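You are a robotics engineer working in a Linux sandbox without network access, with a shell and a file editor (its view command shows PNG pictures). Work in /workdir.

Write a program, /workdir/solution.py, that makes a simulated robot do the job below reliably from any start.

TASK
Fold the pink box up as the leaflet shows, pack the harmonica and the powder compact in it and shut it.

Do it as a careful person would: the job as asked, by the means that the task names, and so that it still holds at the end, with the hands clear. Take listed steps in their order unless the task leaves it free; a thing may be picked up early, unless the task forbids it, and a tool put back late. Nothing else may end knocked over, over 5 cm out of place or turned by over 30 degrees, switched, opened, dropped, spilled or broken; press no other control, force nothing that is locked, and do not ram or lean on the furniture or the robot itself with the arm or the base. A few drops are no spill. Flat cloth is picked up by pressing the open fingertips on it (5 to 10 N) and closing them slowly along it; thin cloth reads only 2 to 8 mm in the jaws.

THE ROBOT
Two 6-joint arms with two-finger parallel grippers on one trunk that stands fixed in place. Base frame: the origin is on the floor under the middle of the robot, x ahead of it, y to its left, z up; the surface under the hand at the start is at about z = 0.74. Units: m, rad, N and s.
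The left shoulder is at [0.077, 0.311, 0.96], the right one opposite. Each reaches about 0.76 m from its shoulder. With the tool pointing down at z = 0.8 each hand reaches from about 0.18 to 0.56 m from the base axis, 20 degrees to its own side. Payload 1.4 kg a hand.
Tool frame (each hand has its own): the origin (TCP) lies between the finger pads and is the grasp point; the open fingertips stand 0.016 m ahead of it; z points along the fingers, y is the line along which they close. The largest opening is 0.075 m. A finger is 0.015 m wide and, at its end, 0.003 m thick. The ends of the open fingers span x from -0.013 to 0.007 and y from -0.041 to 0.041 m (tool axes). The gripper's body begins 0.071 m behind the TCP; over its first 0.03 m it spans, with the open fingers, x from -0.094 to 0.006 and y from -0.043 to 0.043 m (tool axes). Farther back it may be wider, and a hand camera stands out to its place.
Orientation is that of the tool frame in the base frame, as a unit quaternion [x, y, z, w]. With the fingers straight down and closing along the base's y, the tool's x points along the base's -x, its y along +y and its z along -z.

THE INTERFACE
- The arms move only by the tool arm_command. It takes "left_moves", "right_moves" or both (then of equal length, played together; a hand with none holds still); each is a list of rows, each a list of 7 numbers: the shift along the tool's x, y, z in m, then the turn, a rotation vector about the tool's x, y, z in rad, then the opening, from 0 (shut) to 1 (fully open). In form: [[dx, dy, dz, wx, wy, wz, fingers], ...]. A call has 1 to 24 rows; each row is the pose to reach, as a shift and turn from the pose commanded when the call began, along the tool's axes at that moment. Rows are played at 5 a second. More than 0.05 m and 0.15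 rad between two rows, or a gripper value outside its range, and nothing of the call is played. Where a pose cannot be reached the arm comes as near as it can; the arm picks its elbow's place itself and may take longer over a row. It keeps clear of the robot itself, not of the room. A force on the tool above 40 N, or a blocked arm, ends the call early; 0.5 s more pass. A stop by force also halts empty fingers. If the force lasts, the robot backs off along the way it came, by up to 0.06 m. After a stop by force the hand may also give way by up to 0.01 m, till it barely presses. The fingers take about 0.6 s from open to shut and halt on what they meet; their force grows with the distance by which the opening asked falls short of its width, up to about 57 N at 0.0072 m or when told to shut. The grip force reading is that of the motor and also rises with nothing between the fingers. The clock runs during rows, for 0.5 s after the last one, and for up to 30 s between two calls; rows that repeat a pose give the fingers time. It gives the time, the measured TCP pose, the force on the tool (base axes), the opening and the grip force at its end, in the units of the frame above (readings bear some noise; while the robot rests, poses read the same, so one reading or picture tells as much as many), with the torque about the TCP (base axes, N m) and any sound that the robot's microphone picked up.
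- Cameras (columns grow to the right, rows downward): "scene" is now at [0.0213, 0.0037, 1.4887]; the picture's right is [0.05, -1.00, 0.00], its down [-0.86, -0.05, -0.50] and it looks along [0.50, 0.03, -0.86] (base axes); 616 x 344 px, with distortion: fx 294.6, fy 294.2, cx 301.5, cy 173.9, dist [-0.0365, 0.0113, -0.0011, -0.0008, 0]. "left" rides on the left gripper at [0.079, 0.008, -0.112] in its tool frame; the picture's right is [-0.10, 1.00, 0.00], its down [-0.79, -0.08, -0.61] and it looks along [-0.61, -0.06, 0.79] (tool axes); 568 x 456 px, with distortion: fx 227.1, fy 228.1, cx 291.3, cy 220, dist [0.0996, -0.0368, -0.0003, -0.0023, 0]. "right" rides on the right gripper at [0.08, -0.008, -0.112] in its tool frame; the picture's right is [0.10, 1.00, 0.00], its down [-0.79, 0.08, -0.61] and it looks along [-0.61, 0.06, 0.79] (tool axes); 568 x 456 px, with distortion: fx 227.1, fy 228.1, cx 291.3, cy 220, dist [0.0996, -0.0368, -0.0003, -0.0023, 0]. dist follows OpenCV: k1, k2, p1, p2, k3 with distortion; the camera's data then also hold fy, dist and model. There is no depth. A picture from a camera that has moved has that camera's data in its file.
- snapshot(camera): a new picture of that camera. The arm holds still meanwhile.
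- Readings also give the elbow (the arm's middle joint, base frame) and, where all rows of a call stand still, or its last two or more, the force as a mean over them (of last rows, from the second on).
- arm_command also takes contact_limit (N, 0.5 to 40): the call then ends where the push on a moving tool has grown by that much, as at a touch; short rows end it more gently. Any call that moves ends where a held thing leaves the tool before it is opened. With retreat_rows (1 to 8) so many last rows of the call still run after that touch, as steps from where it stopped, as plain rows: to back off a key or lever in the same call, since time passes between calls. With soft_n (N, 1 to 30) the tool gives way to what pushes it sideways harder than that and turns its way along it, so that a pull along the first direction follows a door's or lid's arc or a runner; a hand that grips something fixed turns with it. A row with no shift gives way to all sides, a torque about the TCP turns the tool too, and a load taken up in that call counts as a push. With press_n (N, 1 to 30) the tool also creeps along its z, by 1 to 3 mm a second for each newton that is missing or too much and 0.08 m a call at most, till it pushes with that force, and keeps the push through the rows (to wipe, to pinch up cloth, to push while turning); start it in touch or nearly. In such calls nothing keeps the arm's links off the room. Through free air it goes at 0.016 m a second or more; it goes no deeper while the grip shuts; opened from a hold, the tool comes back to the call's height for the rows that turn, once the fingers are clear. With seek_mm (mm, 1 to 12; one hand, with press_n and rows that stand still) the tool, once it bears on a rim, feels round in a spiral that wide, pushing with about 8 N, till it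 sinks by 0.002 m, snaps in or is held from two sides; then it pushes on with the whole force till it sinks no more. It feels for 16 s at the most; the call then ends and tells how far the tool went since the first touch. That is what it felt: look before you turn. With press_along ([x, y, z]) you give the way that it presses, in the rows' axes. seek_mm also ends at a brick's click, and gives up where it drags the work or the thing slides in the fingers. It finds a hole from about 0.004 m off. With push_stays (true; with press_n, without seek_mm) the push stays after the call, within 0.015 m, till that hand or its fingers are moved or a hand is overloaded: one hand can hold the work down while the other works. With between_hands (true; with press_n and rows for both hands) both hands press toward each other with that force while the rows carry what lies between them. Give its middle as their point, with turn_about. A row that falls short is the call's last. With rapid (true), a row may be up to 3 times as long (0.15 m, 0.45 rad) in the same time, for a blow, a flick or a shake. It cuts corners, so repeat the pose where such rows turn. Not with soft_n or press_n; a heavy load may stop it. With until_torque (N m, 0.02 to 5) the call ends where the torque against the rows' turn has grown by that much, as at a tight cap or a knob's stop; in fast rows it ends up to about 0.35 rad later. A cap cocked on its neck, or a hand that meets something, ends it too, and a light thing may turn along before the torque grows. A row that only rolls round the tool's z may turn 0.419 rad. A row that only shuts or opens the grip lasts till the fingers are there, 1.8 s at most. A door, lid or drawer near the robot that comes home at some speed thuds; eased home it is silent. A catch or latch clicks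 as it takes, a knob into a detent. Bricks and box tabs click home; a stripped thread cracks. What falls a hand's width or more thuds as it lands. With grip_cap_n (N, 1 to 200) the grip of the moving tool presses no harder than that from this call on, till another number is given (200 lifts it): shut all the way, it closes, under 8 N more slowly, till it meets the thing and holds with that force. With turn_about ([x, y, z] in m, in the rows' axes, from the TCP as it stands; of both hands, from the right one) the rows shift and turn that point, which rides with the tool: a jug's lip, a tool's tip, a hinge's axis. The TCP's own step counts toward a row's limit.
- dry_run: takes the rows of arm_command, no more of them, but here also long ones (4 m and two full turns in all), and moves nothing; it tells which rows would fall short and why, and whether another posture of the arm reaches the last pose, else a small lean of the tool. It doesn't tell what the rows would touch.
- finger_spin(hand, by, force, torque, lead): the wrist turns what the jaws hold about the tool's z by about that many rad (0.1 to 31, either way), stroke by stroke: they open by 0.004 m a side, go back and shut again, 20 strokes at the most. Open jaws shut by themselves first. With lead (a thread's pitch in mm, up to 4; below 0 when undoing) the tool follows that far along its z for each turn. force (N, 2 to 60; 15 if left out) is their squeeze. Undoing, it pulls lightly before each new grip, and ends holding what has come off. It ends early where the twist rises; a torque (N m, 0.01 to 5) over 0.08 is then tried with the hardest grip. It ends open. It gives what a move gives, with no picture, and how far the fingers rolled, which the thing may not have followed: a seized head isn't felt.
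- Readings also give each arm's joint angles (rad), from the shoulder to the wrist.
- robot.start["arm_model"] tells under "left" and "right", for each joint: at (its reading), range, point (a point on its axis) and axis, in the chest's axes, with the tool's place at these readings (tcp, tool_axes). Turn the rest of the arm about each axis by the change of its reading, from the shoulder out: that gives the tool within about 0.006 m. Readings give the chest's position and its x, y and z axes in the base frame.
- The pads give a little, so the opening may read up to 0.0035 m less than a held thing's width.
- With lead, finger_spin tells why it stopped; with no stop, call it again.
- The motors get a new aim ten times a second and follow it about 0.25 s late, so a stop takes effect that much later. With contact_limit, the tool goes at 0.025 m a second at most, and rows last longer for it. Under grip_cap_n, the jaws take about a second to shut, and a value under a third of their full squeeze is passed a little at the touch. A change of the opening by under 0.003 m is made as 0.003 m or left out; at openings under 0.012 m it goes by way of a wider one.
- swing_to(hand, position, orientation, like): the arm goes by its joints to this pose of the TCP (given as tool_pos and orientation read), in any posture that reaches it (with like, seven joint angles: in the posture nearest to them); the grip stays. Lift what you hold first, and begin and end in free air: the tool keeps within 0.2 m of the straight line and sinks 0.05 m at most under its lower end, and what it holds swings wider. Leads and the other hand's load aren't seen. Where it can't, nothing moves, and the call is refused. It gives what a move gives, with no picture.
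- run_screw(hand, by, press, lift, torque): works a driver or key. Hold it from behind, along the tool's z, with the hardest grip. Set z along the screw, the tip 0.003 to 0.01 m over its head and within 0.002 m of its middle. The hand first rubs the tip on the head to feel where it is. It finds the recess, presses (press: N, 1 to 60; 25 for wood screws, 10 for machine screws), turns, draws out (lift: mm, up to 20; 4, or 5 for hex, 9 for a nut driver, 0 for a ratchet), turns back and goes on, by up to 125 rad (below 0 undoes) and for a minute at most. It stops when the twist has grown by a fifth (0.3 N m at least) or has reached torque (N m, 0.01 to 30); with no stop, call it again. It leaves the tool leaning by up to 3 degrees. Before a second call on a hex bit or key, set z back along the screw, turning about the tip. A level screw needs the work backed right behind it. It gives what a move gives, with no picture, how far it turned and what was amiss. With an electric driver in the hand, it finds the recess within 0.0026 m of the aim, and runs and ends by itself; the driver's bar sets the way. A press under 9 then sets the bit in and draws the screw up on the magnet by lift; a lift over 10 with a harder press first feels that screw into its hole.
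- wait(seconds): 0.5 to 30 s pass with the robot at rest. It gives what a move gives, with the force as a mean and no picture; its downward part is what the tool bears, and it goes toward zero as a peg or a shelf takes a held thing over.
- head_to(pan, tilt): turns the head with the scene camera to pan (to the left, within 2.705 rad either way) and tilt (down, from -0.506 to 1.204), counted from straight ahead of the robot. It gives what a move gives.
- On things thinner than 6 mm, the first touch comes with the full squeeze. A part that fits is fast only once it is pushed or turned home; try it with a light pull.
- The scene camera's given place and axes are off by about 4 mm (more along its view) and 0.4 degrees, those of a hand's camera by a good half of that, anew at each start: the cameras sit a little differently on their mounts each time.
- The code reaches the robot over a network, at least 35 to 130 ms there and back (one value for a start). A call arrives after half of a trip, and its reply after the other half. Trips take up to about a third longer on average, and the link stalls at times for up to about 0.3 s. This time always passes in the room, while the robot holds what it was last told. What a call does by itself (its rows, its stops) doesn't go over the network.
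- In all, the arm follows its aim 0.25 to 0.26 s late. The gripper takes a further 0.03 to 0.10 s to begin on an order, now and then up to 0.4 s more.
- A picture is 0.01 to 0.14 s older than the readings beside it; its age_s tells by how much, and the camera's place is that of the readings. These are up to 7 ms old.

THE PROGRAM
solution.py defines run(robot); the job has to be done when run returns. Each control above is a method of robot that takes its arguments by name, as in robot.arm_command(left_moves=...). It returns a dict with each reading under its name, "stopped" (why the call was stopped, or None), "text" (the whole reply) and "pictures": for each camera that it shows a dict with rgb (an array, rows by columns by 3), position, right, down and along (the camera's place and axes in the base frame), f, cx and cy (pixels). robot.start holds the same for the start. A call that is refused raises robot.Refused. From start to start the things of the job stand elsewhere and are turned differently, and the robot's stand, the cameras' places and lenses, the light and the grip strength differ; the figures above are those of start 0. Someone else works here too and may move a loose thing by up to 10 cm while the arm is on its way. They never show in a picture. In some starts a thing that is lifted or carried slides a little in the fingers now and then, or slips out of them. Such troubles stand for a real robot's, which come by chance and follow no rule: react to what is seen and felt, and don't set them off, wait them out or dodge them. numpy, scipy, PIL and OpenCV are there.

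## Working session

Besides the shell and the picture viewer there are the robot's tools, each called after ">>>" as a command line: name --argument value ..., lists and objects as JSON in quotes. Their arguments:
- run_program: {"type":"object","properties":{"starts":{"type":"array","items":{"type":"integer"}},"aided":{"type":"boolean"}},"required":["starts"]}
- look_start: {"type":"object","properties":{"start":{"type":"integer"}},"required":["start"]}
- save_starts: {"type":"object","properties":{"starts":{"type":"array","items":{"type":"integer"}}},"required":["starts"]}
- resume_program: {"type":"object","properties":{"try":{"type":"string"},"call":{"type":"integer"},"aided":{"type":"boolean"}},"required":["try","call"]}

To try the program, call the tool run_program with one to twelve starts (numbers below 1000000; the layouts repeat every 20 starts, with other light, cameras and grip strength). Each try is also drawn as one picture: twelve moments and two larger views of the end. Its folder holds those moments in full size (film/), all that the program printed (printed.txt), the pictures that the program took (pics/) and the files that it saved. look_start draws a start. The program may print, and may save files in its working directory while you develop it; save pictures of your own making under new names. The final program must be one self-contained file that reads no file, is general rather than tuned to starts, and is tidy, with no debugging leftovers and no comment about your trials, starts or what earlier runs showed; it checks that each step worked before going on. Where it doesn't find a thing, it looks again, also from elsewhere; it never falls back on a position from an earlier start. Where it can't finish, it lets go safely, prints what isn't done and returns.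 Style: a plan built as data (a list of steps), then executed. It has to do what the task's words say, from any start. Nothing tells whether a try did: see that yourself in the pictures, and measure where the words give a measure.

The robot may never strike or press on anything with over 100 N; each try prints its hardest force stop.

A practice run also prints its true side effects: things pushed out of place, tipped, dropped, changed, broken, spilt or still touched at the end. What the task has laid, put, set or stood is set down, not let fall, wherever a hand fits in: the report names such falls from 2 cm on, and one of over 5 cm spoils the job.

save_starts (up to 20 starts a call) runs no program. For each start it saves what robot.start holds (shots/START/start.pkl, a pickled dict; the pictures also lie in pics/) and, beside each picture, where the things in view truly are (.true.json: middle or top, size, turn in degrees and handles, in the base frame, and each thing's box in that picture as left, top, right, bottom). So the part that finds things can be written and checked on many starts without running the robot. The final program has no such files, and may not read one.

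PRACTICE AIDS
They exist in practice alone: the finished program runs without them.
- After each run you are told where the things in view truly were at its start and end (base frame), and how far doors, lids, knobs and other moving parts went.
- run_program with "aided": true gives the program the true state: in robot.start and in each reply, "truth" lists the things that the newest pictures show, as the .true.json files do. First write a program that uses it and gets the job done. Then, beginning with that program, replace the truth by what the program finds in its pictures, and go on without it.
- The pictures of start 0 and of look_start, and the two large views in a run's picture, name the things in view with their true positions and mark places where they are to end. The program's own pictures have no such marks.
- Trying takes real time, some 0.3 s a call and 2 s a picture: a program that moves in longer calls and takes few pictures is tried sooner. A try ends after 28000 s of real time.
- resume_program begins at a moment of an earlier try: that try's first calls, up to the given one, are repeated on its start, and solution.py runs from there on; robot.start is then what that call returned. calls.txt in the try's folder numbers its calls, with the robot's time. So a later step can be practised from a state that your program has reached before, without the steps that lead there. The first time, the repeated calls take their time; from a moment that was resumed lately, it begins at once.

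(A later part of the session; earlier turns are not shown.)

```bash
cd /workdir; cat src/c_view.py src/e_belief.py; cat dev/wrap.py dev/feas.py dev/mock.py dev/show.py dev/load.py dev/mk.sh
```

```text
# ---------------------------------------------------------------- pictures

MAP_CELL = 0.004
MAP_POINTS = np.dstack([*np.mgrid[0.0:0.8:MAP_CELL, -0.6:0.6:MAP_CELL], np.full((200, 300), TABLE)])


def dark_tip(bright, near, half=14, zoom=8):
    """The pixel of the top of a dark wedge that rises from below to about the pixel `near`, or None."""
    size = 2 * half + 1
    patch = cv2.resize(cv2.getRectSubPix(bright, (size, size), tuple(map(float, near))), None,
                       fx=zoom, fy=zoom, interpolation=cv2.INTER_CUBIC)
    dark, light = np.percentile(patch, 3), np.median(patch[:half * zoom])
    _, labels, stats, _ = cv2.connectedComponentsWithStats((patch < (dark + light) / 2).astype(np.uint8))
    if light < 1.4 * dark or len(stats) < 2:
        return None
    rows, columns = np.nonzero(labels == 1 + stats[1:, cv2.CC_STAT_AREA].argmax())
    top = columns[rows < rows.min() + 1.5 * zoom]
    if rows.min() == 0 or np.ptp(top) > 8 * zoom:
        return None
    return near + (np.array([top.mean() + 0.5, rows.min()]) / zoom - size / 2)


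class View:
    """A picture without its lens distortion, and the colour maps that the fits use."""

    def __init__(self, picture):
        self.K = np.array([[picture["f"], 0, picture["cx"]], [0, picture["fy"], picture["cy"]], [0, 0, 1]])
        rgb = np.ascontiguousarray(picture["rgb"])
        self.height, self.width = rgb.shape[:2]
        maps = cv2.initUndistortRectifyMap(self.K, np.array(picture["dist"], float), None, self.K,
                                           (self.width, self.height), cv2.CV_32FC1)
        self.rgb = cv2.remap(rgb.astype(np.float32), *maps, cv2.INTER_CUBIC)
        self.inside = cv2.erode(cv2.remap(np.ones(rgb.shape[:2], np.uint8), *maps, cv2.INTER_NEAREST),
                                np.ones((5, 5)), borderValue=0)
        r, g, b = gaussian_filter(self.rgb, (0.7, 0.7, 0)).transpose(2, 0, 1)
        self.pink = r + b - 2 * g
        self.yellow = (g - b) / (g + 25)
        self.bright = (r + g + b) / 3
        self.place = (np.array([picture["right"], picture["down"], picture["along"]]).T,
                      np.array(picture["position"]))

    def pixels(self, points):
        """Pixels of points given in camera axes."""
        return points[..., :2] / np.maximum(points[..., 2:], 1e-6) * self.K.diagonal()[:2] + self.K[:2, 2]

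    def sample(self, image, pixels):
        return map_coordinates(image, [pixels[..., 1], pixels[..., 0]], order=1, mode="constant")

    def from_above(self, image, place):
        """An image laid on the table's plane, as a map of MAP_POINTS; place is the camera's."""
        pixels = self.pixels((MAP_POINTS - place[1]) @ place[0]).astype(np.float32)
        return cv2.remap(image.astype(np.float32), pixels, None, cv2.INTER_LINEAR)

    def card_or_wood(self):
        """1 where the picture shows pink card, -1 where it shows the table, else 0."""
        redness = self.pink / (3 * self.bright + 30)
        card = (redness > 0.075) & (self.yellow < 0.16)
        wood = (redness < 0.04) & (self.yellow > 0.16)
        return (card.astype(np.float32) - wood) * self.inside

    def paint(self, canvas, corners, value, scale):
        """Fills the outline of a convex body whose corners are given in camera axes (mm)."""
        ahead, behind = corners[corners[:, 2] >= 15], corners[corners[:, 2] < 15]
        if not len(ahead):
            return
        cuts = [a + (b - a) * (15 - a[2]) / (b[2] - a[2]) for a in ahead for b in behind]
        pixels = (self.pixels(np.vstack([ahead, *cuts])) + 0.5) * scale - 0.5
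        cv2.fillConvexPoly(canvas, cv2.convexHull(np.round(pixels * 4).astype(np.int32)), value, cv2.LINE_8, 2)

    def draw_box(self, poses, angles, scale=3):
        """Share of each pixel that shows card; poses take each panel into camera axes."""
        canvas = np.zeros((self.height * scale, self.width * scale), np.uint8)
        flat = {"base": True}
        for name in CREASES:
            flat[name] = flat[PANELS[name][0]] and abs(angles[name]) < 4
        shown = [all(flat[name] for name in needs) for _, needs in GAPS]
        for lying in (True, False):
            for name, (R, t) in poses.items():
                for piece in PANELS[name][3] if flat[name] == lying else ():
                    corners = np.array([(u, v, w) for u, v in piece for w in (0, CARD)])
                    self.paint(canvas, corners @ R.T + t, 255, scale)
            R, t = poses["base"]
            for (gap, _), show in zip(GAPS, shown) if lying else ():
                if show:
                    self.paint(canvas, np.array([(u, v, CARD) for u, v in gap]) @ R.T + t, 0, scale)
        cover = cv2.resize(canvas, (self.width, self.height), interpolation=cv2.INTER_AREA) / np.float32(255)
        return cover, np.array(shown + [True])

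    def match_edges(self, poses, angles, reach):
        """Seeks the box's outline within `reach` pixels of where the poses put it.

        Returns the numbers of the edge samples found, their pixels and normals, and how many were sought."""
        cover, shown = self.draw_box(poses, angles)
        cover = gaussian_filter(cover, 0.9)
        R, t = (np.array([pose[i] for pose in poses.values()])[EDGE_PANEL] for i in (0, 1))
        points = np.einsum("nij,nj->ni", R, EDGE_POINT) + t
        at = self.pixels(points)
        along = self.pixels(points + np.einsum("nij,nj->ni", R, EDGE_TANGENT)) - at
        stretch = np.linalg.norm(along, axis=1) + 1e-9
        normal = along[:, ::-1] * (1, -1) / stretch[:, None]
        step = self.sample(cover, at - normal) - self.sample(cover, at + normal)
        normal *= np.where(step < 0, -1, 1)[:, None]
        keep = (points[:, 2] > 30) & shown[EDGE_GAP] & (self.sample(self.inside, at) > 0)
        keep &= np.where(EDGE_GAP >= 0, abs(step) > 0.08, abs(step) > 0.6) & (stretch > 0.15)
        index = np.flatnonzero(keep)
        at, normal, gap = at[index], normal[index], EDGE_GAP[index] >= 0

        def profile(image, half):
            return self.sample(image, at[:, None] + normal[:, None] * np.arange(-half, half + 0.1, 0.5)[:, None])

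        pattern = profile(cover, 4)
        card = pattern[:, None] > 0.9
        pattern = pattern - pattern.mean(1, keepdims=True)
        size = (pattern ** 2).sum(1, keepdims=True) + 1e-6
        pink, yellow, bright, inside = (np.lib.stride_tricks.sliding_window_view(profile(image, reach + 4), 17, 1)
                                        for image in (self.pink, self.yellow, self.bright, self.inside))
        gain = np.einsum("nsk,nk->ns", pink, pattern) / size
        likeness = gain * np.sqrt(size / (17 * pink.var(2) + 1e-3))
        on_wood = (yellow[..., -3] - yellow[..., 2] > 0.09) & (bright[..., -3] > 0.4 * bright[..., 2])
        in_card = ((pink > 20) | ~card).all(2)
        good = (likeness > 0.75) & (gain > 25) & (inside.min(2) > 0) & np.where(gap[:, None], in_card, on_wood)
        best = np.where(good, gain, 0).argmax(1)
        rows = np.arange(len(best))
        found = good[rows, best] & (best > 0) & (best < gain.shape[1] - 1)
        best = best.clip(1, gain.shape[1] - 2)
        a, b, c = (gain[rows, best + k] for k in (-1, 0, 1))
        found &= (b >= a) & (b >= c)
        shift = (best + 0.5 * (a - c) / np.minimum(a - 2 * b + c, -1e-6)) / 2 - reach
        return index[found], (at + normal * shift[:, None])[found], normal[found], len(index)

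    def fit(self, model, mean, cov, reaches):
        """Iterated Kalman update of a state; model(state) gives the panel poses in camera axes and the angles.

        Returns the new mean and covariance, the edge samples that agree with it, and how many were sought."""
        state, prior, sigma = mean.copy(), np.linalg.inv(cov), np.sqrt(cov.diagonal())
        info, agree, sought = prior, np.zeros(0, int), 0
        for reach in reaches:
            index, pixels, normal, sought = self.match_edges(*model(state), reach)
            if len(index) < 8:
                break

            def misses(x):
                poses = model(x)[0].values()
                R, t = (np.array([pose[i] for pose in poses])[EDGE_PANEL[index]] for i in (0, 1))
                return ((self.pixels(np.einsum("nij,nj->ni", R, EDGE_POINT[index]) + t) - pixels) * normal).sum(1)

            miss = misses(state)
            slope = np.array([misses(state + 1e-3 * e) - miss for e in np.diag(sigma)]).T / (1e-3 * sigma)
            change = np.zeros(len(state))
            for spread in reach * np.array([0.6, 0.4, 0.25, 0.2, 0.2]):
                weight = 1 / (1 + ((miss + slope @ change) / spread) ** 2) ** 2 / (1 + spread) ** 2
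                info = prior + slope.T @ (slope * weight[:, None])
                change = -np.linalg.solve(info, slope.T @ (weight * miss) + prior @ (state - mean))
            state = state + change
            agree = index[abs(miss + slope @ change) < 1.0]
        return state, np.linalg.inv(info), agree, sought


# ---------------------------------------------------------------- what the robot believes

def state_layout():
    """Name -> slice of the estimated state, and each part's first uncertainty (m, rad; folds in degrees)."""
    flaw = np.r_[np.radians([1.5, 2.5, 2.5, 2.5, 2, 2]), [0.007] * 3, np.radians([0.5, 0.5])]
    parts = {"box": [0.02, 0.02, 0.1], "folds": [0.01] * len(CREASES), "slack": np.radians([0.15] * 6),
             "left": flaw, "right": flaw,
             "left camera": [0.002, 0.002, 0.005] + [0.005] * 3,
             "right camera": [0.002, 0.002, 0.005] + [0.005] * 3,
             "scene camera": [0.004, 0.004, 0.008] + [0.007] * 3}
    ends = np.cumsum([len(part) for part in parts.values()])
    return ({name: slice(end - len(part), end) for (name, part), end in zip(parts.items(), ends)},
            np.concatenate(list(parts.values())))


PART, FIRST_SIGMA = state_layout()
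FOLD = {name: PART["folds"].start + i for i, name in enumerate(CREASES)}


class Belief:
    """A Gaussian estimate of the box's place and folds, and of the errors of the arms and cameras."""

    def __init__(self, start):
        self.arms = {hand: Arm(start, hand) for hand in HANDS}
        self.mean, self.cov = np.zeros(len(FIRST_SIGMA)), np.diag(FIRST_SIGMA ** 2)
        self.mounts = {}
        for hand in HANDS:
            R = Rotation.from_quat(start[hand + "_orientation"]).as_matrix()
            axes, place = View(start["pictures"][hand]).place
            self.mounts[hand] = (R.T @ axes, R.T @ (place - start[hand + "_tool_pos"]))

    def flaw(self, hand):
        return self.mean[PART[hand]]

    def box(self, state=None):
        x, y, yaw = (self.mean if state is None else state)[PART["box"]]
        return turn(UP, yaw), np.array([x, y, TABLE])

    def angles(self, state=None):
        return dict(zip(CREASES, (self.mean if state is None else state)[PART["folds"]]))

    def reset(self, index, value, sigma):
        """Forgets what was known about a part of the state."""
        self.mean[index] = value
        self.cov[index, :] = 0
        self.cov[:, index] = 0
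        self.loosen(index, sigma)

    def loosen(self, index, sigma):
        index = np.arange(len(self.mean))[index]
        self.cov[index, index] += np.square(sigma)

    def mounted(self, camera, place, state):
        """A camera's axes and place, corrected for how it sits on its mount."""
        error = state[PART[camera + " camera"]]
        return place[0] @ from_rotvec(error[3:]), place[1] + place[0] @ error[:3]

    def camera(self, camera, view, q, state):
        """Where the camera truly was, in the base frame, when it took the view."""
        if camera == "scene":
            return self.mounted(camera, view.place, state)
        R, place = self.arms[camera].pose(q + state[PART["slack"]], state[PART[camera]])
        axes, offset = self.mounted(camera, self.mounts[camera], state)
        return R @ axes, place + R @ offset

    def model(self, camera, view, q):
        def in_camera(state):
            axes, place = self.camera(camera, view, q, state)
            B, centre = self.box(state)
            R, t = axes.T @ B, axes.T @ (centre - place) * 1000
            angles = self.angles(state)
            return {name: (R @ r, R @ s + t) for name, (r, s) in panel_poses(angles).items()}, angles
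        return in_camera

    def see(self, camera, view, q, widest, guesses=({},)):
        """Takes in a view of the box, starting from whichever guess at some folds explains it best.

        Returns the edge samples that agree; none if they are too few."""
        self.reset(PART["slack"], 0, FIRST_SIGMA[PART["slack"]])
        reaches = [reach for reach in (32, 24, 16, 10, 6, 4, 3, 3) if reach <= widest]
        fits = []
        for guess in guesses:
            mean = self.mean.copy()
            mean[[FOLD[name] for name in guess]] = list(guess.values())
            fits.append(view.fit(self.model(camera, view, q), mean, self.cov, reaches))
        mean, cov, agree, sought = max(fits, key=lambda fit: len(fit[2]))
        self.quality = (len(agree), sought)
        if len(agree) < max(25, 0.3 * sought):
            return agree[:0]
        self.mean, self.cov = mean, cov
        return agree

    def see_fingertips(self, hand, views):
        """Corrects a hand camera's mount by where the open fingertips show in its pictures."""
        bright = np.median([view.bright for view in views], 0).astype(np.float32)
        for side in (-1, 1):
            def pixel(state):
                axes, offset = self.mounted(hand, self.mounts[hand], state)
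                return views[0].pixels((np.array([6, side * 38.6, 16]) - offset * 1000) @ axes)

            found = dark_tip(bright, pixel(self.mean))
            if found is not None:
                steps = 1e-3 * FIRST_SIGMA
                slope = np.array([pixel(self.mean + e) - pixel(self.mean) for e in np.diag(steps)]).T / steps
                gain = self.cov @ slope.T @ np.linalg.inv(slope @ self.cov @ slope.T + 0.4 ** 2 * np.eye(2))
                self.mean = self.mean + gain @ (found - pixel(self.mean))
                self.cov = self.cov - gain @ slope @ self.cov

    def search_box(self, view):
        """Seeks the box all over the table in a scene picture, by its silhouette. True if it is there."""
        place = self.camera("scene", view, None, self.mean)
        signs = view.from_above(view.card_or_wood(), place)
        state, best = self.mean.copy(), (0, None)
        model = self.model("scene", view, None)
        for turns in (np.arange(-np.pi, np.pi, 0.12), np.arange(-0.1, 0.11, 0.025)):
            state[PART["box"]] = centre = (0.38, 0, 0) if best[1] is None else best[1]
            best = (0, None)
            for yaw in centre[2] + turns:
                state[PART["box"].stop - 1] = yaw
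                shape = (view.from_above(view.draw_box(*model(state), scale=1)[0], place) > 0.5).astype(np.uint8)
                pattern = 2.0 * shape - cv2.dilate(shape, np.ones((9, 9)))
                scores = cv2.matchTemplate(np.pad(signs, 70), pattern.astype(np.float32), cv2.TM_CCORR)
                shift = (np.array(np.unravel_index(scores.argmax(), scores.shape)) - 70) * MAP_CELL
                score = scores.max() / max(abs(pattern).sum(), 1)
                if score > best[0]:
                    best = (score, (*(centre[:2] + shift), yaw))
            if best[0] < 0.35:
                return False
        self.reset(PART["box"], best[1], FIRST_SIGMA[PART["box"]])
        return True

# ================================================================ DEV WRAPPER
import pickle, glob, time, traceback
exec(open('/workdir/dev/col.py').read().replace('K.fk(q)','K(q)'))
np.set_printoptions(precision=1, suppress=True, linewidth=200, legacy='1.25')
MOCK=globals().get('MOCK',False)
TRUE={'side+':'right side','side-':'left side','front ear+':'right front ear','front ear-':'left front ear','back ear+':'right back ear','back ear-':'left back ear','front':'front wall','rim':'wall top','inner':'inner wall','back':'back wall','lid':'lid','flap':'lid flap','wing+':'right lid wing','wing-':'left lid wing'}
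BRIEF={n:n.replace('front ear','fe').replace('back ear','be').replace('side','s').replace('wing','w') for n in TRUE}
class Spy:
    def __init__(s,robot,n=0): s.robot=robot; s.start=robot.start; s.Refused=robot.Refused; s.n=n; s.truth=robot.start.get('truth',[]); s.log=[]
    def __getattr__(s,name):
        def f(**k):
            o=getattr(s.robot,name)(**k); s.n+=1
            if name=='snapshot': s.truth=o.get('truth',[])
            for l in o.get('text','').split('\n'):
                if any(w in l for w in ('sound','heard','out of reach','meet','click','thud')): print(f'  #{s.n} !',l[:150])
            if o.get('stopped'): print(f'  #{s.n} STOP',o['stopped'][8:75])
            s.last=o; return o
        return f
def true_state(truth):
    a={}; box=None
    for t in truth:
        if t['name']=='pink box': box=t
        for n,tn in TRUE.items():
            if t['name']=='pink box '+tn: a[n]=t['now']
    return box,a
def tell(job,tag='',est=True):
    box,a=true_state(job.robot.truth); b=job.belief; e=b.angles(); s=f'#{job.robot.n} {tag}'
    if box: s+=f" box({box['centre'][0]*1000:.0f},{box['centre'][1]*1000:.0f},{box['yaw']:.0f}"+(f",tilt{box['tilt']}" if box['tilt'] else '')+')'
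    if box and est: s+=' err'+str((b.mean[:3]-[*box['centre'][:2],np.radians(box['yaw'])])*[1000,1000,57.3])
    old=job.__dict__.setdefault('told',{})
    for n in a:
        if abs(a[n]-old.get(n,0))>1.5 or est and abs(a[n]-e[n])>4: s+=f' {BRIEF[n]}={a[n]:.0f}'+(f'/{e[n]:.0f}' if est else ''); old[n]=a[n]
    print(s)
def peek(job,tag='',cam='scene'):
    if not MOCK: job.robot.snapshot(camera=cam); tell(job,tag,False)
def where(job,h,tag='',point=(0,0,16)):
    H=job.hands; p=H.pose(h,point); g=H.pose(h,point,H.goal[h])
    if not MOCK: print(f'#{job.robot.n} {tag} {h[0]} at',p.at,'off',p.at-g.at,'F',job.belief.box()[0].T@H.reading[h+'_force'],f"gap {H.gap(h):.1f} g{H.reading[h+'_grip_force']:.0f}")
QUIET=False
_see=Belief.see
def see(self,camera,view,q,widest,guesses=({},)):
    prior=(self.mean.copy(),self.cov.copy()); ag=_see(self,camera,view,q,widest,guesses)
    JOB.robot.log.append(dict(n=JOB.robot.n,camera=camera,q=q,prior=prior,mean=self.mean.copy(),agree=ag,widest=widest,guesses=guesses,pic=JOB.robot.last['pictures'][camera],truth=JOB.robot.truth))
    if not QUIET or not len(ag): tell(JOB,f'{camera[0]}{self.quality}'+('' if len(ag) else ' REJECTED'))
    return ag
Belief.see=see
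def hand_points(g):
    P=[(x,s*(g/2+t),z) for s in(-1,1) for z in(8,0,-15,-30,-42) for x in(6,np.interp(-z,[-16,15,30,42],[-6,-35,-55,-94])) for t in(0,3+(16-z)*.364*(x>0))]
    return np.array(P+[(x,y,z) for x in(6,-94) for y in(-43,43) for z in(-55,-100)]+[(x,y,z) for x in(62,100) for y in(-21,21) for z in(-100,-130)],float)
WORST={}
def check(H,hand,path):
    def bl(h,q,g): return balls(lambda q:H.arms[h].pose(q,H.belief.flaw(h))[::-1],q,g/75)
    o=bl(OTHER[hand],H.goal[OTHER[hand]],H.opening[OTHER[hand]])
    for q,load,g in path:
        b=bl(hand,q,g); R,p=H.arms[hand].pose(q,H.belief.flaw(hand)); arm=H.arms[hand]; c=q+load/STIFFNESS
        for k,v in(('arms',gap_arms(b,o)*1000),('stand',gap_stand(b)*1000),('table',min((hand_points(g)@R.T)[:,2].min()+(p[2]-TABLE)*1000+8,(b[0][-7:,2]-b[1][-7:]-TABLE).min()*1000)),('limit',min((c-arm.low).min(),(arm.high-c).min())*573)):
            WORST[k]=min(WORST.get(k,999),round(v))
if MOCK:
    _play=Hands.play
    def play(self,hand,path,**k): check(self,hand,path); return _play(self,hand,path,**k)
    Hands.play=play
    _solve=Hands.solve
    def solve(self,hand,pose,seed=None):
        r=_solve(self,hand,pose,seed); WORST['miss']=min(WORST.get('miss',999),-round(r[2])); return r
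    Hands.solve=solve
    Hands.gap=lambda s,h:s.reading[h+"_finger_gap"]*1000+9
    Job.picture=lambda s,c:None
    Job.look=lambda s,c,*a,**k:setattr(s,'view',None) or np.arange(len(EDGE_PANEL))
    Belief.see=lambda *a:np.arange(len(EDGE_PANEL)); Belief.see_fingertips=lambda *a:None
    def search(self,view): t=true_state(JOB.robot.truth)[0]; self.mean[:3]=[*t['centre'][:2],np.radians(t['yaw'])]; return True
    Belief.search_box=search
def save_state(job,i):
    H=job.hands
    pickle.dump(dict(i=i,start=job.first,mean=job.belief.mean,cov=job.belief.cov,H={k:getattr(H,k) for k in('aim','goal','load','way','trim','opening','reading')},
        job={k:v for k,v in job.__dict__.items() if k not in('robot','belief','hands','view','first')}),open(f'state_{job.robot.n}.pkl','wb'))
def dev_run(robot,plan,resume=None,first=None):
    global JOB
    spy=Spy(robot); i0=0
    if resume and not MOCK:
        S=pickle.load(open(f'/workdir/runs/{resume[0]}/state_{resume[1]}.pkl','rb')); spy.start=S['start']; spy.n=resume[1]; i0=S['i'] if first is None else first
    JOB=job=Job(spy); job.first=spy.start
    if resume and not MOCK:
        job.belief.mean,job.belief.cov=S['mean'],S['cov']; job.hands.__dict__.update(S['H']); job.__dict__.update(S['job'])
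    try:
        for i in range(i0,len(plan)):
            what,step,*args=plan[i]; WORST.clear()
            if not MOCK: print(f'== {i} {what} @{spy.n} t={job.hands.reading["clock"]}'); save_state(job,i)
            try: step(job,*args)
            except Trouble as e:
                if not MOCK: raise
                print('  ',i,what,e)
            if MOCK: bad={k:v for k,v in WORST.items() if v<{'miss':-1}.get(k,10)}; bad and print('  ',i,what,bad)
        if not MOCK: print(f'== end @{spy.n} t={job.hands.reading["clock"]}'); save_state(job,len(plan))
    except Exception as e:
        print('FAILED in',what,repr(e),WORST if MOCK else '')
        if not isinstance(e,Trouble): print(traceback.format_exc()[-700:])
    if not MOCK: pickle.dump(spy.log,open('looks.pkl','wb'))
TRACE=None
_move=Hands.move
def move(self,hand,*poses,**k):
    _move(self,hand,*poses,**k)
    if TRACE is not None and not MOCK:
        where(JOB,hand,'',poses[-1].point)
        if TRACE: peek(JOB,'',hand if TRACE=='hand' else TRACE)
Hands.move=move
def trace(job,mode):
    global TRACE; TRACE=mode
def stepwise(job,cam='hand'):
    """every pose of a move becomes its own traced move"""
    def move(self,hand,*poses,**k):
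        for p in poses:
            _move(self,hand,p,**k); where(JOB,hand,'',p.point)
            if cam: peek(JOB,'',hand if cam=='hand' else cam)
    if not MOCK: Hands.move=move
"""python3 dev/feas.py x,y,yaw ... [steps=a:b] [v] : runs PLAN of solution.py kinematically at these box poses"""
import sys,types,os,itertools; sys.path.insert(0,'/workdir/dev')
from mock import *
os.makedirs('/tmp/mock',exist_ok=True); os.chdir('/tmp/mock')
M=types.ModuleType('sol'); sys.modules['sol']=M; G=M.__dict__; G['MOCK']=True
exec(compile(open('/workdir/solution.py').read().replace('miss > 15','False'),'/workdir/solution.py','exec'),G)
VERB='v' in sys.argv; LIM={'miss':-2,'table':4,'limit':-10,'arms':25,'stand':15}
_s=G['Hands'].solve; BAD=[]
def solve(self,h,pose,seed=None):
    r=_s(self,h,pose,seed)
    if r[2]>3: BAD.append((round(r[2]),h[0],np.round(pose.at),np.round(pose.axes[:,2],2).tolist(),np.round(r[0],2).tolist()))
    return r
G['Hands'].solve=solve
def go(pose,plan=None,angles={}):
    job=G['JOB']=G['Job'](G['Spy'](Mock(17,G))); job.belief.mean[:3]=[pose[0]/1000,pose[1]/1000,np.radians(pose[2])]
    for n,a in angles.items(): job.belief.mean[G['FOLD'][n]]=a
    for h in('left','right'): job.hands.park(h)
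    out=[]
    for i,(what,step,*args) in enumerate(plan or G['PLAN'][1:]):
        G['WORST'].clear(); BAD.clear()
        try: step(job,*args)
        except G['Trouble'] as e: G['WORST']['T'+str(e)[:20]]=-99
        bad={k:v for k,v in G['WORST'].items() if v<LIM.get(k,0)}; out.append((what,bad))
        if VERB and BAD: print('    ',what,len(BAD),*max(BAD,key=lambda b:b[0]))
    return out
def show(pose,out): print(pose,' | '.join(f"{w} "+','.join(f'{k[0]}{v}' for k,v in b.items()) for w,b in out if b))
if __name__=='__main__':
    for a in sys.argv[1:]:
        if ',' in a:
            for p in itertools.product(*[map(float,x.split('/')) for x in a.split(',')]): show(p,go(p))
import sys,pickle,json,numpy as np,os
from scipy.spatial.transform import Rotation as Rot
sys.path.insert(0,'/workdir/dev')
class Refused(Exception): pass
class Mock:
    Refused=Refused
    def __init__(s,n,G):
        s.G=G; s.start=pickle.load(open(f'/workdir/shots/{n}/start.pkl','rb'))
        s.start['truth']=json.load(open(f'/workdir/shots/{n}/pics/000_scene.true.json'))['things']
        s.o={k:v for k,v in s.start.items() if k not in('pictures','arm_model')}; s.o['stopped']=None; s.o['text']=''; s.n=0; s.rows=0
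    def arm_command(s,left_moves=None,right_moves=None,**k):
        s.n+=1; H=s.G['JOB'].hands
        for h,m in(('left',left_moves),('right',right_moves)):
            if not m: continue
            s.rows+=len(m); assert len(m)<=24; a=np.zeros(7); a[[0,1,3,4,5,6]]=H.goal[h]; s.o[h+'_joint angles']=list(a); s.o[h+'_finger_gap']=H.opening[h]/1000
        return dict(s.o)
    def wait(s,seconds): s.n+=1; return dict(s.o)
    def head_to(s,pan,tilt): s.n+=1; return dict(s.o)
    def snapshot(s,camera): s.n+=1; return dict(pictures={camera:None},truth=s.start['truth'],text='',stopped=None)
if __name__=='__main__':
    os.makedirs('/tmp/mock',exist_ok=True); os.chdir('/tmp/mock'); import types; M=types.ModuleType('sol'); sys.modules['sol']=M; G=M.__dict__; G['MOCK']=True; exec(compile(open('/workdir/solution.py').read(),'/workdir/solution.py','exec'),G)
    for n in sys.argv[1:]: r=Mock(int(n),G); G['run'](r); print('start',n,'calls',r.n,'rows',r.rows)
import sys,glob,os
from PIL import Image
run=sorted(glob.glob('/workdir/runs/'+(sys.argv[1] if sys.argv[1]!='-' else '')+'*'))[-1]
fs={int(os.path.basename(f).split('_')[0]):f for f in sorted(glob.glob(run+'/pics/*.png'))}
if len(sys.argv)<3: print(run,[os.path.basename(f)[:-4] for f in fs.values()]); sys.exit()
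ims=[]
for a in sys.argv[2:]:
    a,*crop=a.split(':'); f=fs[int(a)]
    im=Image.open(f).convert('RGB')
    if crop: im=im.crop(tuple(map(int,crop[0].split(','))))
    elif 'scene' in f: im=im.crop((170,70,430,265))
    else: im=im.crop((40,0,528,366))
    ims.append(im.resize((480,int(480*im.height/im.width)),Image.LANCZOS))
n=len(ims); c=min(n,3) if n!=4 else 2; h=max(i.height for i in ims)
W=Image.new('RGB',(480*c,h*((n+c-1)//c)))
for i,im in enumerate(ims): W.paste(im,(480*(i%c),h*(i//c)))
W.save('/workdir/v/a.png')
import sys,glob,pickle,json,time,os
for f in sorted(glob.glob('/workdir/src/*.py')): exec(compile(open(f).read(),f,'exec'))
from PIL import Image
np.set_printoptions(precision=4, suppress=True, linewidth=200,legacy='1.25')
def start(n):
    s=pickle.load(open(f'/workdir/shots/{n}/start.pkl','rb')); s['truth']=json.load(open(f'/workdir/shots/{n}/pics/000_scene.true.json'))['things']; return s
def thing(o,name): return next((t for t in o['truth'] if t['name']==name),None)
def grid(ims,c,path='/workdir/v/a.png',scale=1):
    h=max(i.shape[0] for i in ims); w=max(i.shape[1] for i in ims); W=np.zeros((h*((len(ims)+c-1)//c),w*c,3),np.uint8)
    for k,i in enumerate(ims): W[h*(k//c):h*(k//c)+i.shape[0],w*(k%c):w*(k%c)+i.shape[1]]=i.clip(0,255)
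    Image.fromarray(cv2.resize(W,None,fx=scale,fy=scale,interpolation=cv2.INTER_AREA if scale<1 else cv2.INTER_CUBIC)).save(path)
def overlay(V,poses,ang,agree):
    im=V.rgb.clip(0,255).astype(np.uint8).copy(); R,t=(np.array([p[i] for p in poses.values()])[EDGE_PANEL[agree]] for i in (0,1))
    cov=V.draw_box(poses,ang)[0]; im[cv2.Canny((cov*255).astype(np.uint8),50,150)>0]=(0,0,255)
    for x,y in V.pixels(np.einsum('nij,nj->ni',R,EDGE_POINT[agree])+t): cv2.circle(im,(int(round(x)),int(round(y))),1,(0,255,0),-1)
    return im
TRUE={'side+':'right side','side-':'left side','front ear+':'right front ear','front ear-':'left front ear','back ear+':'right back ear','back ear-':'left back ear','front':'front wall','rim':'wall top','inner':'inner wall','back':'back wall','lid':'lid','flap':'lid flap','wing+':'right lid wing','wing-':'left lid wing'}
def looks(run):
    d=glob.glob(f'/workdir/runs/{run}*')[0]; S=pickle.load(open(sorted(glob.glob(d+'/state_*.pkl'))[0],'rb'))
    L={l['n']:l for l in pickle.load(open(d+'/looks.pkl','rb'))}
    for l in L.values(): l['true']={n:t['now'] for t in l['truth'] for n,tn in TRUE.items() if t['name']=='pink box '+tn}
    return Belief(S['start']),L
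#!/bin/bash
cd /workdir; cat src/*.py dev/wrap.py "$@" > solution.py
```

>>> resume_program --try "038_start10" --call 154 --aided true

```text
start 10: the program ran to its end; ended at 316 s after 38 calls; force stops 0; side effects: parcel box inner is still touched; parcel box right side is still touched; picture: runs/041_start10/film.png
truly, at the start (base frame, m): pink box middle [0.351, 0.054, 0.741], turned 23.0 degrees; harmonica middle [0.589, 0.187, 0.749], turned -7.0 degrees; pink box inside top [0.35, 0.056, 0.743], turned 23.0 degrees; powder compact middle [0.608, -0.156, 0.748], turned -63.0 degrees; cedar ring middle [0.335, 0.505, 0.79], turned -81.0 degrees; folded orange t-shirt middle [0.336, 0.51, 0.771], turned -89.0 degrees; folded red t-shirt middle [0.335, 0.502, 0.75], turned -91.0 degrees; pink box left front ear middle [0.29, -0.084, 0.741], turned to -0.0 degrees (shut 90.0, open 0.0); pink box wall top middle [0.406, -0.074, 0.741], turned to -0.0 degrees (shut 90.0, open 0.0); pink box inner wall middle [0.419, -0.104, 0.741], turned to -0.0 degrees (shut 90.0, open 0.0); pink box front wall middle [0.393, -0.044, 0.741], turned to -0.0 degrees (shut 90.0, open 0.0); pink box left side middle [0.249, 0.01, 0.741], turned to -0.0 degrees (shut 90.0, open 0.0); pink box right front ear middle [0.494, 0.004, 0.741], turned to -0.0 degrees (shut 90.0, open 0.0); pink box lid flap middle [0.232, 0.333, 0.741], turned to 0.0 degrees (shut 90.0, open 0.0); pink box left back ear middle [0.209, 0.105, 0.741], turned to 0.0 degrees (shut 90.0, open 0.0); blue shorts middle [0.571, 0.48, 0.775], its own corners (two of the hem, then the upper outer ends) [[0.522, 0.496, 0.745], [0.564, 0.38, 0.745], [0.605, 0.428, 0.745], [0.602,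 0.473, 0.745]], the middle of its top edge [0.665, 0.509, 0.749], 26% lying open
truly, at the end (base frame, m): pink box middle [0.379, 0.018, 0.741], turned 20.0 degrees; harmonica middle [0.589, 0.187, 0.749], turned -7.0 degrees; pink box inside top [0.378, 0.02, 0.743], turned 20.0 degrees; powder compact middle [0.608, -0.156, 0.748], turned -63.0 degrees; pink box inner wall middle [0.394, -0.023, 0.81], turned to 53.1 degrees (shut 90.0, open 0.0); pink box right side middle [0.456, 0.047, 0.771], turned to 89.3 degrees (shut 90.0, open 0.0); pink box wall top middle [0.405, -0.051, 0.804], turned to 29.1 degrees (shut 90.0, open 0.0); pink box right back ear middle [0.403, 0.104, 0.771], turned to 91.9 degrees (shut 90.0, open 0.0); pink box front wall middle [0.405, -0.053, 0.771], turned to 90.5 degrees (shut 90.0, open 0.0); pink box left front ear middle [0.329, -0.061, 0.779], turned to 123.8 degrees (shut 90.0, open 0.0); pink box right front ear middle [0.454, -0.032, 0.771], turned to 90.1 degrees (shut 90.0, open 0.0); pink box left side middle [0.289, -0.015, 0.767], turned to 61.1 degrees (shut 90.0, open 0.0); pink box back wall middle [0.342, 0.118, 0.742], turned to 0.1 degrees (shut 90.0, open 0.0); pink box left back ear middle [0.288, 0.062, 0.782], turned to 92.0 degrees (shut 90.0, open 0.0); pink box right lid wing middle [0.399, 0.251, 0.742], turned to 1.1 degrees (shut 90.0, open 0.0); pink box lid middle [0.307, 0.213, 0.742], turned to -0.1 degrees (shut 90.0, open 0.0)
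truly, parts that move: pink box left front ear turns from 90 (shut) to 0 (open) degrees: -0 at the start, -0 to 141.6 on the way, 123.8 at the end; pink box wall top turns from 90 (shut) to 0 (open) degrees: -0 at the start, -0 to 29.1 on the way, 29.1 at the end; pink box inner wall turns from 90 (shut) to 0 (open) degrees: -0 at the start, -0 to 53.1 on the way, 53.1 at the end; pink box front wall turns from 90 (shut) to 0 (open) degrees: -0 at the start, -0.5 to 91.2 on the way, 90.5 at the end; pink box left side turns from 90 (shut) to 0 (open) degrees: -0 at the start, -0 to 88.6 on the way, 61.1 at the end; pink box right front ear turns from 90 (shut) to 0 (open) degrees: -0 at the start, -0.1 to 142.4 on the way, 90.1 at the end; pink box lid flap turns from 90 (shut) to 0 (open) degrees: 0 at the start, 0 to 0.2 on the way, 0.2 at the end; pink box left back ear turns from 90 (shut) to 0 (open) degrees: 0 at the start, -1.2 to 172.1 on the way, 92 at the end
== 17 raise @154 t=282.6
#158 lift r at [ -60.  -169.4   44.1] off [-0.   3.4  8. ] F [-2.9 -1.9  0.6] gap 0.0 g35
#159  box(379,18,20) s+=70 inner=33 rim=8 front=7
#160 lift r at [ -60.6 -158.3   61. ] off [-0.6  2.9  3.8] F [ 1.3 -3.5 -3.4] gap 0.0 g35
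#161  box(379,18,20,tilt1) inner=35 front=15
#162 lift r at [ -61.1 -132.8   85.3] off [-1.1  3.   2.1] F [ 3.8 -3.9 -2.1] gap 0.0 g35
#163  box(379,18,20) rim=10 front=35
#164 lift r at [ -60.8 -105.4  102.4] off [-0.8  5.7  6.7] F [ 4.1 -2.6  0.3] gap 74.5 g0
#165  box(379,18,20) front=55
#166 lift r at [-63.6 -88.2 101.8] off [-3.6  6.   1.4] F [ 5.5 -5.  -0.6] gap 74.5 g0
#167  box(379,18,20) front=67 fe+=80
#168 lift r at [-64.3 -71.   99.8] off [-4.3  4.5 -1.6] F [ 3.6 -2.3  0.3] gap 74.5 g0
#169  box(379,18,20) fe-=83 fe+=85 front=78
#170 lift r at [-66.6 -59.2  93. ] off [-6.6  2.8 -6.8] F [ 1.5 -2.3  2.3] gap 74.7 g1
#171  box(379,18,20) fe-=93 rim=9 inner=32 front=88 fe+=91
== 18 stand @171 t=299.2
== 19 roll @172 t=300.9
#173 roll r at [-33.5 -51.3  89.4] off [-3.5 -4.9 -5.4] F [-5.6 -6.8  4.4] gap 75.0 g2
#174  box(379,18,20) fe-=103 s+=89 rim=12 inner=40 front=90
#175 roll r at [-30.3 -46.5  80.5] off [-4.3 -5.7 -7.7] F [-5.9 -5.6  2.5] gap 74.7 g0
#176  box(379,18,20) fe-=110 rim=19 inner=48
#177 roll r at [-29.  -46.8  74.8] off [ -5.  -11.7  -0.4] F [-9.  -6.5 12.6] gap 67.5 g0
#178  box(379,18,20) fe-=114 rim=22 inner=51 fe+=105
#179 roll r at [-29.7 -47.   72.6] off [  0.3 -12.7  14.9] F [-8.8 -4.4 20.8] gap 57.8 g0
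#180  box(379,18,20) fe-=115 fe+=109
#181 roll r at [-29.3 -46.   71.5] off [  6.7 -11.   17.2] F [-1.8 -1.9 20.8] gap 74.5 g0
#182  box(379,18,20) fe-=117 rim=25 fe+=113
#183 roll r at [-25.7 -42.3  71.7] off [10.3 -7.2 17.4] F [ 0.1 -1.3 16.6] gap 74.5 g0
#184  box(379,18,20) fe-=120 fe+=108
#185 roll r at [-25.1 -42.7  72. ] off [10.9 -4.4 28. ] F [ 0.8 -0.5 18.1] gap 48.3 g0
#186  box(379,18,20) rim=27 fe+=91
#187 roll r at [-24.7 -45.7  71. ] off [11.3  3.2 41.5] F [ 1.3  1.3 19.4] gap 30.5 g1
#188  box(379,18,20)
#189 roll r at [-24.  -45.5  70.6] off [12.  22.5 49.6] F [ 0.7  2.2 22.2] gap 9.0 g2
#190  box(379,18,20) fe-=122
#191 squeeze r at [-23.9 -41.4  70.2] off [12.1 26.6 49.2] F [-0.9  2.6 20.3] gap 0.0 g39
#192  box(379,18,20) inner=53 rim=29
== end @192 t=315.4
```

```bash
cd /workdir; python3 dev/show.py - ; python3 dev/show.py - 6 7 8 9 10 11 2>&1 | tail -1
```

```text
/workdir/runs/041_start10 ['197_scene', '199_scene', '201_scene', '203_scene', '205_scene', '207_scene', '209_scene', '212_scene', '214_scene', '216_scene', '218_scene', '220_scene', '222_scene', '224_scene', '226_scene', '228_scene', '230_scene']
KeyError: 6
```

```bash
cd /workdir; python3 dev/show.py - 205 209 212 216 220 230; ls runs/041_start10/film
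```

```text
00_158s.png
01_188s.png
02_213s.png
03_255s.png
04_285s.png
05_293s.png
06_297s.png
07_303s.png
08_305s.png
09_310s.png
10_313s.png
11_316s.png
```

View /workdir/v/a.png

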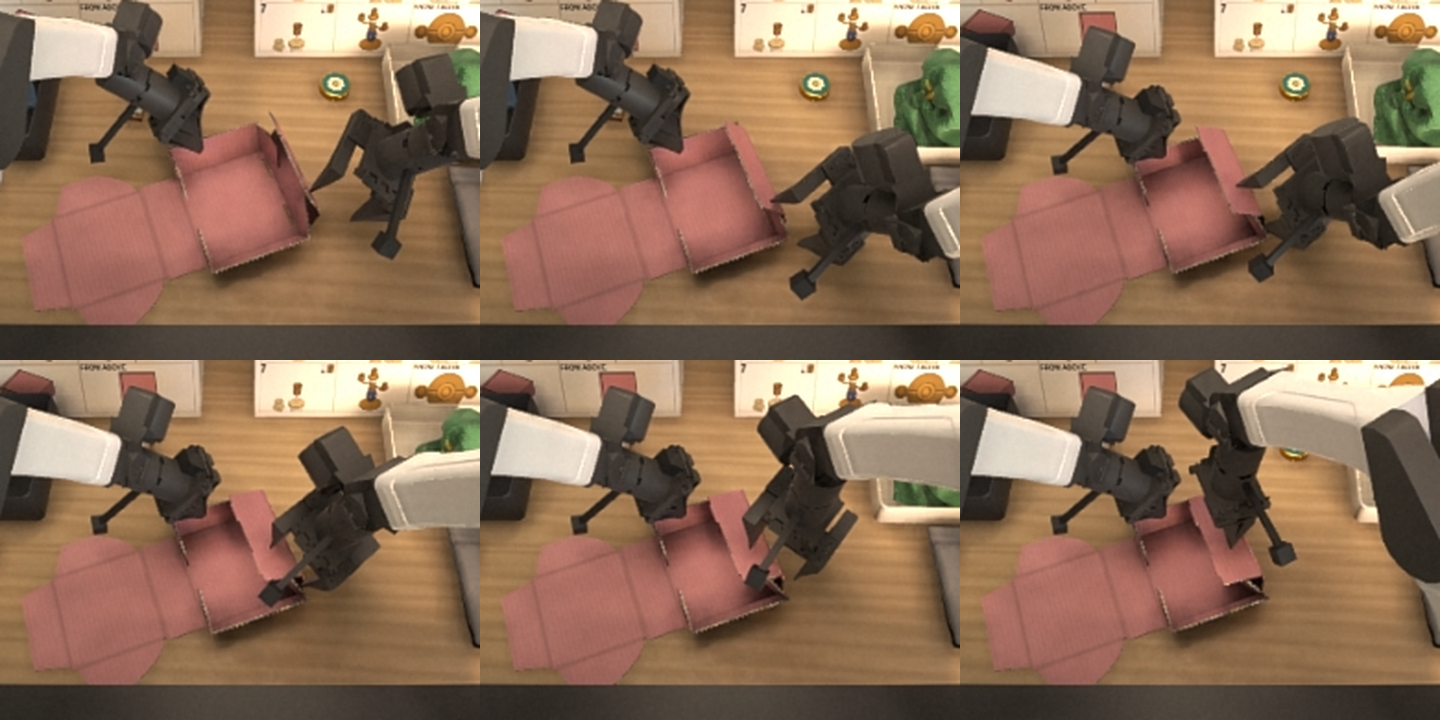

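View /workdir/runs/041_start10/film.png

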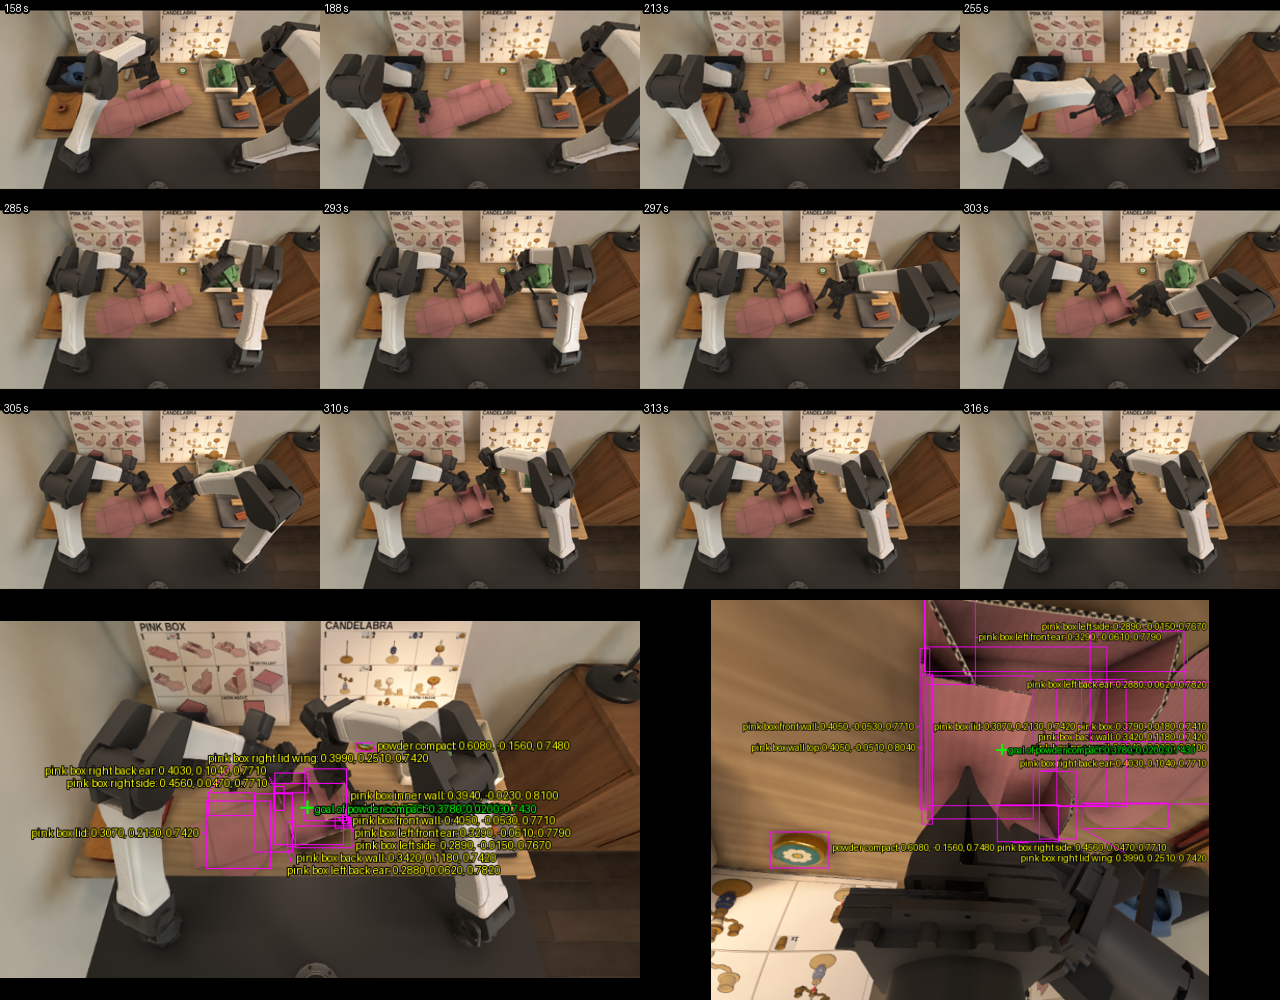

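```bash
cd /workdir
ls runs | tr '\n' ' '; grep -l -E "13[0-9]\.[0-9]|=13[0-9]" runs/*/printed.txt | head -20; for r in runs/01[4-9]*; do echo == $r; grep -E "13[0-9]" $r/printed.txt | grep -i -E "side|RS|LS|s[+-]" | tail -4 | cut -c1-220; done
```

```text
002_start18 003_start17 004_start17 005_start4 006_start17 007_start17 008_start17 009_start17 010_start17 011_start14 012_start17 013_start14 014_start14 015_start14 016_start14 017_start14 018_start14 019_start14 020_start10 020_start14 020_start17 021_start14 021_start17 022_start10 023_start10 024_start10 025_start10 026_start10 027_start10 028_start10 029_start10 030_start10 031_start10 032_start10 033_start10 034_start10 035_start10 036_start10 037_start10 038_start10 039_start10 040_start10 041_start10 runs/005_start4/printed.txt
runs/014_start14/printed.txt
runs/017_start14/printed.txt
runs/019_start14/printed.txt
runs/025_start10/printed.txt
runs/027_start10/printed.txt
runs/041_start10/printed.txt
== runs/014_start14
== runs/015_start14
== runs/016_start14
== runs/017_start14
== runs/018_start14
== runs/019_start14
   T box=(0.346, 0.054, 0.741, 36.0, 0) Rs=134.6 RBe=-0.6 RFe=-0.7
```

```bash
cd /workdir; tail -32 runs/019_start14/printed.txt | cut -c1-200; echo; grep -B6 -A3 -E "=13[0-9]" runs/025_start10/printed.txt | cut -c1-200 | head -50; ls runs/031_start10/*.pkl; grep == runs/031_start10/printed.txt
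```

```text
   T box=(0.345, 0.053, 0.741, 36.0, 0) Rs=24.5
   LOOK right tcp [-3.1 -6.9 -6. ] deg [-3.  -0.7  0.2] 31 0.07 dq [ 0.7  0.2  0.3  1.4  2.2 -1.4]
#49  r tip [-28.2 -16.8   0.2] lean [37.7 11.2] F [-11.6   1.1  33.7] push [ 15.   -0.6 -36.3] gap 44.6 g 0.1 
#53  l tip [116.8   5.8  39.3] lean [-25.2 -10.4] F [ 5.3 -0.2  1. ] push [-11.4   4.9  -1.7] gap 0.0 g 0.1 
   T box=(0.345, 0.053, 0.741, 36.0, 0) Rs=56.3
#56  l tip [95.5  4.7 48.2] lean [-24.9 -10.2] F [ 7.4 -4.   0.3] push [-10.2   7.5   0.2] gap 0.0 g 0.0 
   T box=(0.345, 0.053, 0.741, 36.0, 0) Rs=79.9
#59  l tip [67.4  6.4 48.7] lean [-23.9  -9.9] F [ 6.1 -4.8 -1.6] push [-7.9  5.9  1. ] gap 0.0 g 0.1 
   T box=(0.346, 0.054, 0.741, 36.0, 0) Rs=111.5
   T box=(0.346, 0.054, 0.741, 36.0, 0) Rs=55.3
#71  l tip [47.3  6.3 39.5] lean [-13.5  -9.6] F [ 4.5 -6.1 -0.4] push [-5.4  4.1  0.1] gap 0.0 g 0.0 
   T box=(0.346, 0.054, 0.741, 36.0, 0) Rs=134.6 RBe=-0.6 RFe=-0.7
   T box=(0.346, 0.054, 0.741, 36.0, 0) Rs=69.1 RBe=-0.7 RFe=-0.7
#85  l tip [41.   5.2 35.7] lean [-10.   -9.8] F [ 6.1 -3.8  6.4] push [-6.2  5.  -6. ] gap 0.0 g 0.1 
   T box=(0.347, 0.054, 0.741, 36.0, 0) Rs=141.3 RBe=-12.7 RFe=-12.7
   T box=(0.347, 0.054, 0.741, 36.0, 0) Rs=77.5 RBe=-1.0 RFe=-0.9
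#101  l tip [34.8  6.7 30.6] lean [ -9.1 -10. ] F [ 4.2 -1.7 14.7] push [ -1.7  -2.8 -14.7] gap 0.0 g 0.8 
   T box=(0.347, 0.055, 0.741, 36.0, 0) Rs=148.3 RBe=-31.4 RFe=-31.4
   T box=(0.348, 0.055, 0.741, 36.0, 0) Rs=71.6 RBe=-13.4 RFe=-13.4

== 2 side+ @43 t=65.8
#46 th 40 d10 l at [119.7  22.8  37.5] off [-7.9 -2.2 -0.8] F [ 1.4 -3.3  5.8] gap 16.0 g29
#47  box(343,51,22) s+=39
#48 th 90 d10 l at [77.9 23.4 59.4] off [-5.1 -1.6 -1. ] F [ 1.7 -2.7  5.2] gap 2.2 g40
#49  box(343,51,22) s+=86
#50 th 136 d10 l at [35.7 24.9 43.2] off [-4.4 -0.1 -0.3] F [-1.   0.1  9.2] gap 2.0 g40
#51  box(347,52,22) s+=136
#55 l(171, 277) box(347,52,22) err[ 0.9 -5.1  0.1] s+=70/72
== 3 side- @55 t=82.3
#58 l(151, 230) box(347,52,22) err[-0.7 -5.5  0.2]
runs/031_start10/looks.pkl
runs/031_start10/state_104.pkl
runs/031_start10/state_113.pkl
runs/031_start10/state_30.pkl
runs/031_start10/state_36.pkl
runs/031_start10/state_68.pkl
runs/031_start10/state_92.pkl
runs/031_start10/state_95.pkl
== 1 drag @30 t=47.9
== 2 s- @36 t=58.7
== 3 s+ @68 t=115.4
== 4 pin @92 t=160.0
== 5 fe+ @95 t=167.5
== 6 fe- @104 t=186.6
== 7 be- @113 t=206.4
```

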